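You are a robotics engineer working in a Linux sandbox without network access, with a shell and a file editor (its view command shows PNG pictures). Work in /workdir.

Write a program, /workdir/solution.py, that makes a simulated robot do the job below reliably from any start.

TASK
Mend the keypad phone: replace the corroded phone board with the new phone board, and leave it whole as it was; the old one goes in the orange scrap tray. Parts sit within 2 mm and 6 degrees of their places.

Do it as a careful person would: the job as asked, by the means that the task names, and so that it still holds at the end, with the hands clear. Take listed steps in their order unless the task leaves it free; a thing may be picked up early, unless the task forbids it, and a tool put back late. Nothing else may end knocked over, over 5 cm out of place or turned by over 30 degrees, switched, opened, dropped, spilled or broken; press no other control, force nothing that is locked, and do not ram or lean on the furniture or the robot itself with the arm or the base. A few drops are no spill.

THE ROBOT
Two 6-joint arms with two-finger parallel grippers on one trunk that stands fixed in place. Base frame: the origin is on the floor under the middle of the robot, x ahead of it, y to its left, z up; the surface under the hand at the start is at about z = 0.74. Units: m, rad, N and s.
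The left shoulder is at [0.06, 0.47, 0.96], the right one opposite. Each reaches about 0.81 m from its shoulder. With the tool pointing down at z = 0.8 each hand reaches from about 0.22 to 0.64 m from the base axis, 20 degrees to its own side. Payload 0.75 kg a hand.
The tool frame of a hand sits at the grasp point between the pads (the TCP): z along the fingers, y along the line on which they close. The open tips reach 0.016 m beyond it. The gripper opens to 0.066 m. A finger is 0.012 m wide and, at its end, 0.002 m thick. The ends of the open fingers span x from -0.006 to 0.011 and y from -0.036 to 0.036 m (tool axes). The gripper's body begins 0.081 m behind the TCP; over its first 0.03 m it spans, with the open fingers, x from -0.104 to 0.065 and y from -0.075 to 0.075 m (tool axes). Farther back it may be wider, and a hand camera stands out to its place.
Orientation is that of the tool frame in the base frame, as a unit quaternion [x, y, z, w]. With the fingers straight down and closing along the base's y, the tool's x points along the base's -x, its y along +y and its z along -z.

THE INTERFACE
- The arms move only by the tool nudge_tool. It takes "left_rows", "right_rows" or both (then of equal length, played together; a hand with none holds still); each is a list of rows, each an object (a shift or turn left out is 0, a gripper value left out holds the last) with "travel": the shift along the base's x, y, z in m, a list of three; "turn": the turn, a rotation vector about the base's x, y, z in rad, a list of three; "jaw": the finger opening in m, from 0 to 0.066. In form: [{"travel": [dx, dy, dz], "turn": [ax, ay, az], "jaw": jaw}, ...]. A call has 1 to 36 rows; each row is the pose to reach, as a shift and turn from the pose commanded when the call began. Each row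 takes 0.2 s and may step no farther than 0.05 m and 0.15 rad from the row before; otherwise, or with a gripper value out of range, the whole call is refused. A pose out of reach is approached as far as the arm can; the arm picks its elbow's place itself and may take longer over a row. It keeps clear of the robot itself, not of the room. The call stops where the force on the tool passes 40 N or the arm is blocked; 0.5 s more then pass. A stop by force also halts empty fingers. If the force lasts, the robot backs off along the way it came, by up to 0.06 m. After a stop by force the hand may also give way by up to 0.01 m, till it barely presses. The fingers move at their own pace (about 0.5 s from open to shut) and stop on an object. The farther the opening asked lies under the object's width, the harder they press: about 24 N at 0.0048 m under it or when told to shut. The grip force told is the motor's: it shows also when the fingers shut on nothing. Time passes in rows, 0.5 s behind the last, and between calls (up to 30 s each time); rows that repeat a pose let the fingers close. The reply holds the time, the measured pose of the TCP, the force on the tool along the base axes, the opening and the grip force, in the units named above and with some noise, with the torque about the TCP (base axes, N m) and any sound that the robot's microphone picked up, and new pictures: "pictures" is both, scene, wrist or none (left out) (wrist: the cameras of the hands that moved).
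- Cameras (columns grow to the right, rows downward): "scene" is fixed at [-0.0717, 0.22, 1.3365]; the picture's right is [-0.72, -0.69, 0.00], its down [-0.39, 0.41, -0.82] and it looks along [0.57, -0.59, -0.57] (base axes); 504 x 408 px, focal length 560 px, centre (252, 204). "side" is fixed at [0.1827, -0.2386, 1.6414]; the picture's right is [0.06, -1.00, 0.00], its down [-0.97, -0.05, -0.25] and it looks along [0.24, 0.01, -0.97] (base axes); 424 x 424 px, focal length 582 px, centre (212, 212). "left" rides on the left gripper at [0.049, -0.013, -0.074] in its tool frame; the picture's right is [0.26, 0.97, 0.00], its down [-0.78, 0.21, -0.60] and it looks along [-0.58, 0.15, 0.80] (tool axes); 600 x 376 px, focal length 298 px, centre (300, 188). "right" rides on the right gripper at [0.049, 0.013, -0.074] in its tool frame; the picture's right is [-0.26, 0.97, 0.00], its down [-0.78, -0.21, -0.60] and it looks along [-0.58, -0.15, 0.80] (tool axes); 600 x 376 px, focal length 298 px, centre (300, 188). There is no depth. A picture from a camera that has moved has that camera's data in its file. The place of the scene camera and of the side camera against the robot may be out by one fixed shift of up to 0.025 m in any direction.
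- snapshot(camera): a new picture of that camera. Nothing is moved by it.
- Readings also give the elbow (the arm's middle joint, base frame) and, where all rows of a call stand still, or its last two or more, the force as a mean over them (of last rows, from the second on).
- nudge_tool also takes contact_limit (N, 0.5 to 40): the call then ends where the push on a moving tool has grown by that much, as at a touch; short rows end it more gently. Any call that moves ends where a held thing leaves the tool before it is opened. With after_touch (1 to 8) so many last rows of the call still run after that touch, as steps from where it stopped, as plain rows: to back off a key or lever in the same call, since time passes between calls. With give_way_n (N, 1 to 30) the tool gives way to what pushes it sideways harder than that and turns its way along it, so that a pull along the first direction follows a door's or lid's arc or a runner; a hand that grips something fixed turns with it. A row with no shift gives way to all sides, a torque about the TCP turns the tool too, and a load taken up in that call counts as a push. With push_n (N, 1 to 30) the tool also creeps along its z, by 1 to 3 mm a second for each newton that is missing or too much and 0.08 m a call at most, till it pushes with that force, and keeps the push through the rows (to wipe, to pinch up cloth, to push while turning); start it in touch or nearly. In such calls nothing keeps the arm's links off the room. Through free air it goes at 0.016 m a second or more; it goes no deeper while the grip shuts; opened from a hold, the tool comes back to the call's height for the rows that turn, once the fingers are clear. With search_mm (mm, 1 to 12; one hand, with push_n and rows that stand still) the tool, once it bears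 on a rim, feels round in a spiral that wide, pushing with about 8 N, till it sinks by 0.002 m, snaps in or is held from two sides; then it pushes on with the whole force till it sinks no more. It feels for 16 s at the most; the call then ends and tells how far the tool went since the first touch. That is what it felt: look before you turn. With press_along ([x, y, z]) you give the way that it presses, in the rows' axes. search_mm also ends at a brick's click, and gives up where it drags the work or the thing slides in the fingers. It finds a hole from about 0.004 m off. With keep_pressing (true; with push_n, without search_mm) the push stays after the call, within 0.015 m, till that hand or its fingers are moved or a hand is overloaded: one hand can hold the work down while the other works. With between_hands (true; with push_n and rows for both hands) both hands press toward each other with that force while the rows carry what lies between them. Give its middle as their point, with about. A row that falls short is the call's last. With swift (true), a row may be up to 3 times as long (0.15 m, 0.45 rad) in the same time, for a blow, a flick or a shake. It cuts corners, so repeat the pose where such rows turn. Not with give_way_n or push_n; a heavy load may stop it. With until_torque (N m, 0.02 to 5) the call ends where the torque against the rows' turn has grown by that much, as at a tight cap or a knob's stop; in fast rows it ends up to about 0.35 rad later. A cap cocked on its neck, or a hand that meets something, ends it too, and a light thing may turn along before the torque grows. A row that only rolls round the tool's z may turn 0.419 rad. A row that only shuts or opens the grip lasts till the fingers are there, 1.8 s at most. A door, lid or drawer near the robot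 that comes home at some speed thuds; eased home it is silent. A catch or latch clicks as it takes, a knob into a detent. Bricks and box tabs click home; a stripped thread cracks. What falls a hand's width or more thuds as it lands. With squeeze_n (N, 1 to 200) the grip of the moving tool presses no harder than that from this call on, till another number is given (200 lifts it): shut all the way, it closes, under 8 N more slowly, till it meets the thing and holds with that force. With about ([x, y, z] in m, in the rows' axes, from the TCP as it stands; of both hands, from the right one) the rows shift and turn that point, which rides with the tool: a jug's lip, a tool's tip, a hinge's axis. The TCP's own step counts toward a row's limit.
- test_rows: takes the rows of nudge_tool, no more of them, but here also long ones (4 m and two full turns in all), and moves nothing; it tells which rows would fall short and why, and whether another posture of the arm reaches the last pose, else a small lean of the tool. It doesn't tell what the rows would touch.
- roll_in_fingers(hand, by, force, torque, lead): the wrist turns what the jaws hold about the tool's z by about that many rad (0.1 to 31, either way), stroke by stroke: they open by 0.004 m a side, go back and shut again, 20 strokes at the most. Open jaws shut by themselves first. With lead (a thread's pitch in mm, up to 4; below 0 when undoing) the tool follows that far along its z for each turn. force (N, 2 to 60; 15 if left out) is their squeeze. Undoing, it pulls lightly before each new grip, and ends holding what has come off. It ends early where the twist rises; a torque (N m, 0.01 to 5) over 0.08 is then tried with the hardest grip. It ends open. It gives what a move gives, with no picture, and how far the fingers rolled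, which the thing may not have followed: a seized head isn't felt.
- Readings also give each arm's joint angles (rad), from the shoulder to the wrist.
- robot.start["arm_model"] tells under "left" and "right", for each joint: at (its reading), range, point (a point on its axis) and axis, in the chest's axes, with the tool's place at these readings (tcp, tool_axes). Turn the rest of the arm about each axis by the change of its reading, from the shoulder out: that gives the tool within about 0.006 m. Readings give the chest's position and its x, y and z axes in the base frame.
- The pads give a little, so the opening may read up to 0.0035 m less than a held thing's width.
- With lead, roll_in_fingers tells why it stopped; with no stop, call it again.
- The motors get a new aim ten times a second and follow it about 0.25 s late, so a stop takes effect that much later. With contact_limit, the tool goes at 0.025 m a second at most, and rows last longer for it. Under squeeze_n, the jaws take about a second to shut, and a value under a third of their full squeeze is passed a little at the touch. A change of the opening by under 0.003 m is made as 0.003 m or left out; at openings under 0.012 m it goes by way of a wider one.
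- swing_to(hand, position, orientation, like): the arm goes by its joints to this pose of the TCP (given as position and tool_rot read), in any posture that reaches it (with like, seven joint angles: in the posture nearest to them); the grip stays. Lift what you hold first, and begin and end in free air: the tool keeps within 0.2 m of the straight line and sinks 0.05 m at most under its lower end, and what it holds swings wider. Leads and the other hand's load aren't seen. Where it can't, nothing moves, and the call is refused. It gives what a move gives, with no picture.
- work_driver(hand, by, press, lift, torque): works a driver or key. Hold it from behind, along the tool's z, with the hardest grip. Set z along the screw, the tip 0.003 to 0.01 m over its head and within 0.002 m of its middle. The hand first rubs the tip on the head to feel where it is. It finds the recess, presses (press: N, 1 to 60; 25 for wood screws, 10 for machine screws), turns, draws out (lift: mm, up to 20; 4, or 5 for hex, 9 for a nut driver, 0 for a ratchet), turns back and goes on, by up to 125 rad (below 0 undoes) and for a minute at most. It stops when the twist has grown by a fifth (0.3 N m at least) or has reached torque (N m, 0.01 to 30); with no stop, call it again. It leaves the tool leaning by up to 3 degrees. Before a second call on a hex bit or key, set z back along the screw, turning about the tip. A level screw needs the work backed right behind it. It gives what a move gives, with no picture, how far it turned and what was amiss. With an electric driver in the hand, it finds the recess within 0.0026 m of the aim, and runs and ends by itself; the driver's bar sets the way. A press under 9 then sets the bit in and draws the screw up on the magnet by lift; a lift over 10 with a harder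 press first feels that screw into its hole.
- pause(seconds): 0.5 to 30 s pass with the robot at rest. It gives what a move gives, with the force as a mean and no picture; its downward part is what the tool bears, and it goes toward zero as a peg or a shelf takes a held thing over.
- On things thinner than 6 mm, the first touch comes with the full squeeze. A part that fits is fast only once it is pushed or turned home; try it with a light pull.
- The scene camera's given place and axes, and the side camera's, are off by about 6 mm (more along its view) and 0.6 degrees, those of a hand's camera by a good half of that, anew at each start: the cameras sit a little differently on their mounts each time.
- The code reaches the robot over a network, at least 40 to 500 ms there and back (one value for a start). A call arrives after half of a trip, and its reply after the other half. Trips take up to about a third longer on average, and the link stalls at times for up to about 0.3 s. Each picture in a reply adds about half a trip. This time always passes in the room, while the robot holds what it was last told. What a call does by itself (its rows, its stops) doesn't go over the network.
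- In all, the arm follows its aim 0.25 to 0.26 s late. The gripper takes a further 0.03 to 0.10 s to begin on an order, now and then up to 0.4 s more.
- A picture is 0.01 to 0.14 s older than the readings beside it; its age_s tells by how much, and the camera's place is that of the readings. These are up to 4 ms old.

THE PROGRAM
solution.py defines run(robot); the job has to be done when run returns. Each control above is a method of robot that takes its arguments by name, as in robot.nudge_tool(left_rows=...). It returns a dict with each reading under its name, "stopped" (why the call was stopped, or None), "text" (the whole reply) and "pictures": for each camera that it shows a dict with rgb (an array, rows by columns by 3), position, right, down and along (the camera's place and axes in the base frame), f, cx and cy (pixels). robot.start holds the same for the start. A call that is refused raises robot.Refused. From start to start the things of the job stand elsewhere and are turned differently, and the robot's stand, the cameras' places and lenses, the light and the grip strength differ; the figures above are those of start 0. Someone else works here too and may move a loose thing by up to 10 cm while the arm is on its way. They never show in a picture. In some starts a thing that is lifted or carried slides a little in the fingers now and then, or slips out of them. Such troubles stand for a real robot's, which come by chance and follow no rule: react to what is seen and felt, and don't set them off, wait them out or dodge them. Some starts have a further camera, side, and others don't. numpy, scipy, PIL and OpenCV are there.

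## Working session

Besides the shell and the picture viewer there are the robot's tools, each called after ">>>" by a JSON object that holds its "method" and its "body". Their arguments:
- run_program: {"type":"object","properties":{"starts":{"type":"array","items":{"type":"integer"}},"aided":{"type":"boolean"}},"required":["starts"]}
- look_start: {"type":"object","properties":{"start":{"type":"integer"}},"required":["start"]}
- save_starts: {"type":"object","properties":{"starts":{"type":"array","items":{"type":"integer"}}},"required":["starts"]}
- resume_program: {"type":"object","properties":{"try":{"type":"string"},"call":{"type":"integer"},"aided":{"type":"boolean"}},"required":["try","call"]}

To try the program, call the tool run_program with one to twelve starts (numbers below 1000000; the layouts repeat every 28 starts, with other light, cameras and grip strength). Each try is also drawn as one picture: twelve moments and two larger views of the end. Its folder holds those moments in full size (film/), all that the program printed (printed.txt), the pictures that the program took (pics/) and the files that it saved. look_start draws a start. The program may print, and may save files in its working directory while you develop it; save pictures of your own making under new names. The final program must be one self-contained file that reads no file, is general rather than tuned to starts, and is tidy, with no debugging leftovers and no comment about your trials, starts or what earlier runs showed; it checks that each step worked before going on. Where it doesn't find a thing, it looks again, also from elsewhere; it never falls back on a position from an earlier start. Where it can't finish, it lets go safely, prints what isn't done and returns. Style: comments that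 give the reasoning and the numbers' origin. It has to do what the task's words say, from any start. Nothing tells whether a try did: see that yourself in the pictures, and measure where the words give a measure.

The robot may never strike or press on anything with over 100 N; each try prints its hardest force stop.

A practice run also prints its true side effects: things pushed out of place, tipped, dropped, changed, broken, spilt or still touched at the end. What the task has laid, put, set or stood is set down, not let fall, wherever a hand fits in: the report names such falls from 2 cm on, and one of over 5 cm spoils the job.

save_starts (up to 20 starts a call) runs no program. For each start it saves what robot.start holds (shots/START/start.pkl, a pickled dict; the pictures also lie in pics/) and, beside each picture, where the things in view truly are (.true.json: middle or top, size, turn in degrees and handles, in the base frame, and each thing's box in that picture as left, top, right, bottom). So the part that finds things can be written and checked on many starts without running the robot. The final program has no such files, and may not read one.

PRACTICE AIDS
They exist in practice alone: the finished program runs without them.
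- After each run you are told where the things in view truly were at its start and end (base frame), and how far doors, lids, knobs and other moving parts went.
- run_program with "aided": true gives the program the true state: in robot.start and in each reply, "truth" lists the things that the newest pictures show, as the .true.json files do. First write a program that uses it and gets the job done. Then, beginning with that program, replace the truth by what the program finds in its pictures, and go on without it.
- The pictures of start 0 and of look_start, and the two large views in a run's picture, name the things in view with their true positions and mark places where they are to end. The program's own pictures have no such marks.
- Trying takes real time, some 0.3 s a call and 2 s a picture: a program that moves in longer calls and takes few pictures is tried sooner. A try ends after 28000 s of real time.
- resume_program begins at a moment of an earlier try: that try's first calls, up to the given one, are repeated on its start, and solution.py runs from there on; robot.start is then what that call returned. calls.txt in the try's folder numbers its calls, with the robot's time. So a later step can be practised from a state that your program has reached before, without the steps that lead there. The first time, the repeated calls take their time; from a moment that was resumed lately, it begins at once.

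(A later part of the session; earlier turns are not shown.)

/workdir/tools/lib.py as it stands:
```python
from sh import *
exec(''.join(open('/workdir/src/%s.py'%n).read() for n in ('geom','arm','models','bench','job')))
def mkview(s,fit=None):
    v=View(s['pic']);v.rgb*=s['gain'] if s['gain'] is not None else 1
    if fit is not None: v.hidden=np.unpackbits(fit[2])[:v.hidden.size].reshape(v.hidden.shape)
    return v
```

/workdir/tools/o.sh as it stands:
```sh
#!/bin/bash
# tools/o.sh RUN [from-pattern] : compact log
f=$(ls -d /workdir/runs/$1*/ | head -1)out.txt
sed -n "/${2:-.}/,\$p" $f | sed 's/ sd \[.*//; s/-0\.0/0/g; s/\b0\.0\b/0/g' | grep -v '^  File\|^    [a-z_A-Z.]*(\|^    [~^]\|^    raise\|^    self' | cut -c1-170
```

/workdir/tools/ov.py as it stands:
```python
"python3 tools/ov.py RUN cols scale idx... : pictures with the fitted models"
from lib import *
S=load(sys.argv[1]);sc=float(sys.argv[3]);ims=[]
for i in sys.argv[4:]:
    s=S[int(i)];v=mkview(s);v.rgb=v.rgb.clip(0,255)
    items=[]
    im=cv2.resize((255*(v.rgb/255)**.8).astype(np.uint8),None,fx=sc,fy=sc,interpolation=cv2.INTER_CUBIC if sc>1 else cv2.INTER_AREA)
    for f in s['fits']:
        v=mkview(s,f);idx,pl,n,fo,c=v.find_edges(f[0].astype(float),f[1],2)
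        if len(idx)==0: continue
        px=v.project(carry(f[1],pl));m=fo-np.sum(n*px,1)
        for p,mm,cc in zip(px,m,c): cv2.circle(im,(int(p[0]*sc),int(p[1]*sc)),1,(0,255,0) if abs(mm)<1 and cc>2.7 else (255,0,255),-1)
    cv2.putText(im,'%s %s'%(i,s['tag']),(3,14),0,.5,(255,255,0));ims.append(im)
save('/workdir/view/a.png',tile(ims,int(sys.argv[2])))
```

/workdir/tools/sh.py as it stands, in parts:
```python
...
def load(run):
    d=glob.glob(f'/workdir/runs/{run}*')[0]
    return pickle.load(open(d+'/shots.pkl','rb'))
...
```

>>> {"method": "resume_program", "body": {"try": "019_start0", "call": 395}}

```text
start 0: the program ran to its end; ended at 609 s after 110 calls; force stops 0; side effects: none; picture: runs/020_start0/film.png
truly, at the start (base frame, m): new phone board middle [0.441, -0.15, 0.755], turned -89.0 degrees; small phone screen middle [0.467, -0.245, 0.782], turned -90.0 degrees; black keypad middle [0.418, -0.245, 0.783], turned -90.0 degrees; red front cover middle [0.445, -0.245, 0.78], turned -90.0 degrees; scrap top [0.445, -0.05, 0.744], turned -90.0 degrees; woofer middle [0.315, 0.105, 0.756], turned -90.0 degrees; woofer middle [0.405, 0.105, 0.756], turned -90.0 degrees; orange scrap tray middle [0.445, -0.05, 0.751], turned -90.0 degrees; tweeter middle [0.49, 0.105, 0.752], turned -90.0 degrees; blue board rest middle [0.44, -0.15, 0.746], turned -89.0 degrees; grey front panel middle [0.405, 0.197, 0.748], turned -90.0 degrees; grey parts rest middle [0.43, -0.35, 0.746], turned -90.0 degrees; phone holder middle [0.445, -0.245, 0.762], turned -90.0 degrees; green parts rest middle [0.43, -0.425, 0.746], turned -90.0 degrees; phone leaflet middle [0.625, -0.274, 0.887], turned -88.0 degrees; brown speaker cabinet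 middle [0.405, 0.3, 0.771], turned -90.0 degrees
truly, at the end (base frame, m): new phone board middle [0.446, -0.246, 0.779], turned -90.0 degrees; small phone screen middle [0.467, -0.246, 0.782], turned -90.0 degrees; black keypad middle [0.417, -0.246, 0.783], turned -90.0 degrees; red front cover middle [0.445, -0.245, 0.78], turned -90.0 degrees; corroded phone board middle [0.447, -0.049, 0.747], turned -90.0 degrees; scrap top [0.445, -0.05, 0.744], turned -90.0 degrees; phone holder middle [0.445, -0.245, 0.762], turned -90.0 degrees; phone leaflet middle [0.625, -0.274, 0.887], turned -88.0 degrees; blue board rest middle [0.44, -0.15, 0.746], turned -89.0 degrees; grey parts rest middle [0.43, -0.35, 0.746], turned -90.0 degrees; green parts rest middle [0.43, -0.425, 0.746], turned -90.0 degrees; orange scrap tray middle [0.445, -0.05, 0.751], turned -90.0 degrees; woofer middle [0.315, 0.105, 0.756], turned -90.0 degrees; brown speaker cabinet middle [0.405, 0.3, 0.771], turned -90.0 degrees; grey front panel middle [0.405, 0.197, 0.748], turned -90.0 degrees; woofer middle [0.405, 0.105, 0.756], turned -90.0 degrees
calls 505 pics 23
```

```bash
cd /workdir && tools/o.sh 020 "STEP 8" | grep -v "move c.*travel" | sed -n '12,200p' | cut -c1-150
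```

```text
  #3 c413 check_hold<look<pick keypad 236 0.96  d [0.3 0.2 0.3|1.0 -0.1 -0.1] hand [-0.6 0 0|-0.9 0 -0.2]
  #4 c416 check_hold<look<visit keypad 239 0.98  d [0 0 0.1|0.3 -0.1 0] hand [-0.6 -0.1 -0.1|-1.1 0.1 -0.2]
  #4 c416 measure<visit<fit_in phone 239 0.80  d [-1.2 4.0 0.4|0.2 0.8 -0.4] hand [-28.9 -2.7 58.5|-0.9 -1.0 0.4]
    move c417 move<fit_in [-0.8 2.6 -8.3|-0.2 1.0 -0.7] err [0.3 -0.1 -0.1|0.4 0 -0.2] b -0.6 w 34.3
  #5 c418 check_hold<look<offset keypad 240 0.98  d [0 0 0|0 0.1 0] hand [-0.6 -0.1 0|-1.1 0 -0.3]
  #5 c418 measure<offset<line_up phone 186 0.84  d [-0.2 -0.4 0.1|0 0 0.4] hand [-29.1 0.4 49.9|-0.7 0.1 -0.8]
  OFF c418 keypad [0.4 0.5 7.7|0.4 0.1 -0.5] b -0.6
    settle 2 calls [0.6 0.1 2.7|0.4 0.1 -0.5] -> [0.6 0.1 0.3|-0.2 0 0.1] b -0.1
    settle 12 calls [0.6 0.1 0.3|-0.2 0 0.1] -> [0.2 0 -0.4|-0.2 0.1 0.1] b -0.3
  #6 c433 check_hold<look<offset keypad 237 0.96  d [0 0 0|0 0.1 0] hand [-0.6 -0.1 -0.1|-1.1 -0.2 -0.2]
  #6 c433 measure<offset<line_up phone 181 0.82  d [0.2 0.4 0|0 0 0] hand [-29.7 -0.1 46.8|-1.3 0.1 -0.2]
  OFF c433 keypad [-0.1 -0.1 4.7|-0.2 0.2 0] b -0.3
    sink c434 3.2 [-1.2 -0.2 -2.4|-0.1 0.2 0] b 2.9 [-0.7  -0.47  3.21]
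    sink c435 1.5 [-0.1 -0.2 -0.8|0 0 0] b 4.0 [0.22 0.84 3.43]
    sink c436 2.2 [0 0.1 -0.2|0 0 0] b 3.9 [ 0.35 -0.1   3.51]
    sink c437 3.5 [0.2 0.2 -1.7|0 0 0] b 4.5 [1.2  0.49 4.15]
  #7 c438 check_hold<look<offset keypad 244 0.99  d [0 0 0.2|0.2 -1.8 0] hand [-0.6 -0.1 -0.3|-1.3 1.6 -0.2]
  #7 c438 measure<offset<fit_in phone 238 0.93  d [0.1 -0.2 -0.3|-0.1 -0.4 0.1] hand [-30.6 -0.1 42.2|-1.3 0.7 -0.3]
  OFF c438 keypad [-1.0 0 0.3|0.1 -1.0 -0.1] b 4.5
  PROUD 0.77 keypad [-1.0 0 0.3|0.1 -1.0 -0.1]
    jaws c440 [-0.2 0.3 0|0.1 0 0] w 43.2 g 0.1 b 0.3
    move c441 move<let_go<fit_in [0 0 12.4|0 0 0] err [-1.4 -1.1 -1.5|-0.2 0.3 -0.1] b -1.8 w 43.2
  #8 c442 measure<fit_in phone 607 0.86  d [-0.2 0.5 -0.2|0.7 0.1 -0.1] hand [-32.2 -0.7 53.3|-2.1 1.0 -0.3]
  #8 c442 measure<fit_in keypad 287 0.99  d [0 0 -0.2|0.3 1.1 0.1] hand [-2.3 -0.6 11.1|-2.4 0.8 -0.4]
  PROUD 0.23 keypad [-1.0 0 0|0.3 0.1 0.1]
CHECKPOINT 9 call 443
STEP 9 front cover
  #9 c446 measure<visit<pick front cover 165 1.00  d [0.5 0.2 -0.1|0.1 -0.5 0] hand [0.8 0.4 54.2|0.2 0.3 0]
    move c447 move<pick [-0.2 -0.5 -41.1|-0.2 -0.4 0] err [-0.1 -0.3 0.4|0.1 0 0.1] b 1.2 w 61.2
  #10 c448 measure<sight<pick front cover 159 1.00  d [-0.3 0.4 0.1|0.1 -0.1 -0.1] hand [0.3 -0.7 13.3|0 0.1 0.2]
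    settle 2 calls [0.2 -0.7 2.2|0 0.1 0.2] -> [0.3 -0.1 0.9|-0.1 0 -0.4] b 1.8
    move c451 move<pick [-0.3 0.1 -10.5|0.1 0 0.4] err [-0.6 -0.3 -1.0|-0.1 0.4 0.1] b 1.0 w 61.2
    settle 8 calls [-0.6 -0.3 0.5|-0.1 0.4 0.1] -> [-0.1 0 -0.1|-0.1 -0.1 0] b -0.7
  #11 c461 measure<sight<pick front cover 167 1.00  d [-0.4 0.1 -0.1|0.1 -0.1 0.2] hand [0.1 -0.1 0.1|-0.1 0.1 -0.2]
    jaws c462 [0.3 1.1 0.1|0.3 0 -0.1] w 51.0 g 24.2 b 0
    move c463 move<pick [0 0 4.0|0 0 0] err [-2.1 -0.1 -1.8|-0.1 0.5 0] b -1.5 w 51.0
    move c464 move<pick [2.1 0.1 5.8|0.1 -0.5 0] err [-0.8 -0.1 -0.4|0 0.2 0] b -2.0 w 51.0
  #12 c465 check_hold<look<pick front cover 137 1.00  d [0.2 0.9 0.7|-0.2 0.1 -0.1] hand [0.2 0.1 -0.4|0.4 0 -0.2]
  #13 c468 check_hold<look<visit front cover 137 1.00  d [0 0 0|-0.3 0.1 -0.1] hand [0.2 0 -0.5|0.7 -0.1 -0.2]
  #13 c468 measure<visit<fit_in phone 357 0.89  d [0.6 -1.9 -0.1|-0.2 0 0] hand [1.0 3.6 60.2|0 -0.2 0]
    move c469 move<fit_in [-0.7 -3.5 -13.2|0.7 0.1 -0.2] err [0.4 1.1 0.7|0.1 -0.2 -0.4] b 0.7 w 51.0
  #14 c470 check_hold<look<offset front cover 137 1.00  d [0 0 0|-0.1 0 0] hand [0.1 0 -0.5|0.8 -0.1 -0.2]
  #14 c470 measure<offset<line_up phone 256 0.86  d [0 0.1 0.1|0 -0.2 -0.1] hand [0.7 1.0 47.6|0.8 -0.2 -0.4]
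  OFF c470 front cover [0.6 0.9 8.6|0 -0.1 -0.2] b 0.7
    settle 2 calls [-0.1 0.6 3.6|0 -0.1 -0.2] -> [-0.5 -0.9 -0.5|-0.4 0.3 0.1] b -1.4
    settle 12 calls [-0.5 -0.9 -0.5|-0.4 0.3 0.1] -> [-0.1 0.2 0.8|0.2 0.3 -0.1] b -0.7
  #15 c485 check_hold<look<offset front cover 137 1.00  d [0 0 0|0 0 0] hand [0.1 0 -0.5|0.8 -0.1 -0.2]
  #15 c485 measure<offset<line_up phone 251 0.91  d [0 -0.2 0.2|0 0 0.1] hand [0.7 0.9 44.7|1.0 0.2 -0.4]
  OFF c485 front cover [0.5 0.9 5.6|0.1 0.3 -0.2] b -0.7
    sink c486 4.1 [-0.2 0.1 -3.3|-0.1 0.1 0] b 0.9 [0.44 0.45 0.83]
    sink c487 1.5 [-0.5 -0.4 -1.2|0 0.1 0.1] b 0.8 [-0.41 -0.17  1.1 ]
    sink c488 1.8 [0.3 0.3 -0.9|0 -0.1 0] b 2.1 [-1.2  -0.14  2.68]
    sink c489 2.4 [0 0.1 -0.2|0 0 0] b 4.2 [-2.07 -1.01  5.2 ]
  #16 c490 check_hold<look<offset front cover 137 1.00  d [-0.1 0 0.1|0.3 -0.1 0] hand [0.2 0 -0.5|0.6 0 -0.2]
  #16 c490 measure<offset<fit_in phone 192 0.85  d [0.1 0.2 -0.4|0 0 0] hand [0.2 0.7 39.4|0.9 0.3 -0.2]
  OFF c490 front cover [0 0.7 0.5|0.3 0.3 0] b 4.2
  PROUD 0.95 front cover [0 0.7 0.5|0.4 0.3 0]
  #17 c492 check_hold<look<offset front cover 136 0.99  d [0 0 0|0.2 0 0] hand [0.2 0 -0.6|0.4 0 -0.2]
  #17 c492 measure<offset<fit_in phone 188 0.84  d [0.1 -0.1 -0.1|0 0 0] hand [0.2 0.8 39.4|1.0 0.3 -0.3]
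  OFF c492 front cover [0 0.7 0.4|0.5 0.4 0] b 6.3
  #18 c494 check_hold<look<offset front cover 136 0.99  d [0 0 0|0 0 0] hand [0.2 0 -0.6|0.4 0 -0.2]
  #18 c494 measure<offset<fit_in phone 188 0.85  d [0.1 0.1 0|0.1 0 0] hand [0.3 0.9 39.3|1.0 0.3 -0.3]
  OFF c494 front cover [0.1 0.8 0.4|0.6 0.3 -0.1] b 8.2
  #19 c496 check_hold<look<offset front cover 136 0.99  d [0 0 0|0 0 0] hand [0.2 0.1 -0.6|0.4 0 -0.2]
  #19 c496 measure<offset<fit_in phone 183 0.82  d [0.2 0.1 -0.2|0 0 0] hand [0.4 0.9 39.2|1.0 0.3 -0.3]
  OFF c496 front cover [0.1 0.9 0.3|0.6 0.3 -0.1] b 11.3
  #20 c498 check_hold<look<offset front cover 136 0.99  d [0 0 0|0 0 0] hand [0.2 0.1 -0.6|0.5 0 -0.2]
  #20 c498 measure<offset<fit_in phone 187 0.83  d [0.1 -0.1 0|0 0 0] hand [0.5 1.0 39.1|1.1 0.2 -0.3]
  OFF c498 front cover [0.2 0.9 0.2|0.6 0.2 -0.1] b 13.2
   !! 499 snap None
  #21 c500 check_hold<look<offset front cover 137 1.00  d [0 0 0.1|0.3 -0.4 0] hand [0.2 0.1 -0.7|0.2 0.4 -0.2]
  #21 c500 measure<offset<fit_in phone 175 0.83  d [-0.3 0 0.1|0.1 0.2 0] hand [-0.3 0.5 38.3|1.0 0.1 -0.2]
  OFF c500 front cover [-0.5 0.4 -0.5|0.8 -0.3 0] b 14.0
    jaws c502 [0.5 0 0.1|0 -0.1 0.1] w 60.0 g 0 b -0.2
    move c503 move<let_go<fit_in [0 0 15.1|0 0 0] err [-0.6 -0.5 0|-0.2 0.3 0] b -1.5 w 60.0
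  #22 c504 measure<fit_in phone 288 0.92  d [-0.4 -0.3 0.6|-0.2 0 0] hand [-0.2 0.2 53.2|0.8 0.3 -0.1]
  #22 c504 measure<fit_in front cover 159 1.00  d [0.1 0 -0.1|-0.6 0 0] hand [0.3 -0.2 14.4|0.6 0.7 -0.1]
  PROUD -0.22 front cover [-0.5 0.5 -0.7|0.2 -0.3 0]
    move c505 move<finish [0 0 80.0|0 0 0] err [0.8 0.2 0|0.1 -0.1 0.2] b -1.8 w 60.0
```

```bash
cd /workdir; cp -r src src_v1; grep -h "visit<park" runs/01[1-8]*/out.txt | grep -v check_hold | grep -v "move c" | sed 's/ d \[.*sd/ sd/' | cut -c1-120 | head -20; python3 - <<'E'
import json,glob,collections
import numpy as np
for s in range(28):
    T={}
    for f in glob.glob(f'/workdir/shots/{s}/pics/*.true.json'):
        d=json.load(open(f))
        for t in (d if isinstance(d,list) else d.get('things',d)):
            T[t['name'],tuple(t.get('middle',t.get('top')))]=t
    if s==0: print(list(T.values())[0])
    h=[k[1] for k in T if k[0]=='phone holder'][0]
    o=[]
    for (n,p),t in T.items():
        d=(np.array(p)-h)*1e3
        if n in('phone holder','red front cover','black keypad','small phone screen','scrap top','blue board rest'):continue
        if np.hypot(d[0],d[1])<330: o.append('%s(%d,%d,%s)'%(n.split()[0][:4] if 'leaf' not in n else 'leaf',d[0],d[1],int(t.get('turn',t.get('turn_deg',0)))))
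    print(s,h[:2],' '.join(sorted(o)))
E
```

```text
  #6 c23 measure<visit<park green rest 117 0.85  sd [1.5 0.1 0.8|0.7 0.8 0.1] 0.1s
  #13 c53 measure<visit<park grey rest 113 0.93  sd [1.6 0.2 0.7|0.7 0.5 0.1] 0.1s
  #11 c123 measure<visit<park grey rest 251 0.82  sd [0.5 0.2 0.6|0.6 0.3 0.1] 0.1s
  #18 c153 measure<visit<park scrap tray 14 1.00 BAD sd [2.2 0.7 2.3|1.5 1.4 0.6] 0.1s
  #4 c158 measure<visit<park scrap tray 31 1.00  sd [1.9 1.7 1.8|1.4 1.2 1.1] 0.0s
  #5 c168 measure<visit<park scrap tray 32 1.00  sd [2.4 0.7 2.1|1.4 1.4 0.5] 0.1sTraceback (most recent call last):
  File "<stdin>", line 8, in <module>
TypeError: 'NoneType' object is not iterable
```

```bash
cd /workdir && ls shots/0 shots/0/pics; head -c 700 shots/0/pics/000_side.true.json; grep -h "visit<park" runs/018*/out.txt | grep -v "move c" | cut -c1-220
```

```text
shots/0:
pics
start.pkl

shots/0/pics:
000_left.json
000_left.png
000_left.true.json
000_right.json
000_right.png
000_right.true.json
000_scene.json
000_scene.png
000_scene.true.json
000_side.json
000_side.png
000_side.true.json
{"time_s": 0.0, "things": [{"name": "new phone board", "centre": [0.441, -0.15, 0.755], "size": [0.043, 0.11, 0.005], "yaw": -89.0, "tilt": 0, "foot_top_z": [0.752, 0.757], "box": [144, 152, 176, 220]}, {"name": "small phone screen", "centre": [0.467, -0.245, 0.782], "size": [0.038, 0.042, 0.005], "yaw": -90.0, "tilt": 0, "foot_top_z": [0.779, 0.784], "box": [210, 155, 233, 176]}, {"name": "black keypad", "centre": [0.418, -0.245, 0.783], "size": [0.043, 0.052, 0.007], "yaw": -90.0, "tilt": 0, "foot_top_z": [0.779, 0.787], "box": [207, 186, 233, 214]}, {"name": "red front cover", "centre": [0.445, -0.245, 0.78], "size": [0.052, 0.119, 0.012], "yaw": -90.0, "tilt": 0, "foot_top_z": [0.774, 0.  #5 c168 measure<visit<park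 scrap tray 32 1.00  d [-0.6 -7.4 0.4|-0.1 0.2 -0.0] hand [20.6 7.4 57.8|0.5 -0.8 0.1] sd [2.4 0.7 2.1|1.4 1.4 0.5] 0.1s
```

```bash
cd /workdir && python3 - <<'E'
import json,glob,collections
import numpy as np
for s in range(28):
    T={}
    for f in glob.glob(f'/workdir/shots/{s}/pics/*.true.json'):
        for t in json.load(open(f))['things'] or []:
            T[t['name'],tuple(t.get('centre',t.get('top')))]=t
    h=[k[1] for k in T if k[0]=='phone holder'][0]
    o=[]
    for (n,p),t in T.items():
        d=(np.array(p)-h)*1e3
        if n in('phone holder','red front cover','black keypad','small phone screen','scrap','blue board rest','grey parts rest','green parts rest'):continue
        if np.hypot(d[0],d[1])<330: o.append('%s(%d,%d,%s)'%(n.split()[0][:4] if 'leaf' not in n else 'leaf',d[0],d[1],int(t['yaw']+90)))
        if s==0 and 'leaf' in n: print(t)
    print(s,h[:2],' '.join(sorted(o)))
E
python3 tools/ov.py 018_start0 2 1 5 && cp view/a.png view/b.png; python3 tools/ov.py 011_start0 2 1 6 13; python3 -c "
import cv2,numpy as np
a=cv2.imread('/workdir/view/a.png');b=cv2.imread('/workdir/view/b.png');cv2.imwrite('/workdir/view/a.png',np.vstack([a,b]))"
```

```text
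{'name': 'phone leaflet', 'centre': [0.625, -0.274, 0.887], 'size': [0.42, 0.126, 0.293], 'yaw': -88.0, 'tilt': 0, 'foot_top_z': [0.74, 1.033], 'box': [0, 192, 211, 376]}
0 (0.445, -0.245) leaf(180,-29,2) new(-4,95,1) oran(0,195,0)
1 (0.495, -0.245) leaf(179,1,-1) new(16,96,5) oran(0,195,0)
2 (0.445, -0.245) leaf(174,2,1) new(-3,101,3) oran(12,189,9)
3 (0.495, -0.245) leaf(184,7,-2) new(-28,105,11) oran(0,195,0)
4 (0.445, -0.245) leaf(165,27,0) new(-27,117,-2) oran(0,195,0)
5 (0.445, -0.245) leaf(179,-7,1) new(-31,102,0) oran(0,195,0)
6 (0.445, -0.245) leaf(179,-5,3) new(-10,111,-4) oran(0,195,0)
7 (0.445, -0.245) leaf(181,-56,1) new(27,104,-10) oran(0,195,0)
8 (0.445, -0.245) leaf(181,-2,-1) new(23,107,-3) oran(0,195,0)
9 (0.445, -0.245) leaf(188,-29,-1) new(-9,99,0) oran(0,195,0)
10 (0.445, -0.245) leaf(167,50,1) new(-60,110,6) oran(0,195,0)
11 (0.445, -0.245) leaf(185,39,0) new(42,90,-5) oran(0,195,0)
12 (0.445, -0.245) leaf(179,-11,1) new(-20,106,12) oran(0,195,0)
13 (0.445, -0.245) leaf(181,-46,0) new(-49,95,3) oran(0,195,0)
14 (0.445, -0.245) leaf(176,-12,-3) new(-30,98,8) oran(0,195,0)
15 (0.445, -0.245) leaf(182,-45,-1) new(-12,103,-13) oran(0,195,0)
16 (0.495, -0.245) leaf(178,26,2) new(-66,99,0) oran(0,195,0)
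17 (0.445, -0.245) leaf(179,84,-3) new(-35,100,0) oran(0,195,0)
18 (0.445, -0.245) leaf(172,-55,3) new(11,89,2) oran(0,195,0)
19 (0.445, -0.245) leaf(177,27,1) new(19,100,9) oran(0,195,0)
20 (0.445, -0.245) leaf(183,-25,2) new(-67,100,13) oran(0,195,0)
21 (0.445, -0.245) leaf(170,10,-1) new(25,105,-4) oran(0,195,0)
22 (0.495, -0.245) leaf(187,60,-1) new(-28,102,-1) oran(0,195,0)
23 (0.445, -0.245) leaf(180,-40,-2) new(-26,117,-4) oran(0,195,0)
24 (0.445, -0.245) leaf(170,-19,-1) new(23,95,1) oran(0,195,0)
25 (0.445, -0.245) leaf(175,-5,1) new(-16,98,-3) oran(0,195,0)
26 (0.445, -0.245) leaf(184,10,-2) new(25,98,-12) oran(0,195,0)
27 (0.495, -0.245) leaf(188,32,1) new(-6,100,5) oran(-8,202,-5)
```

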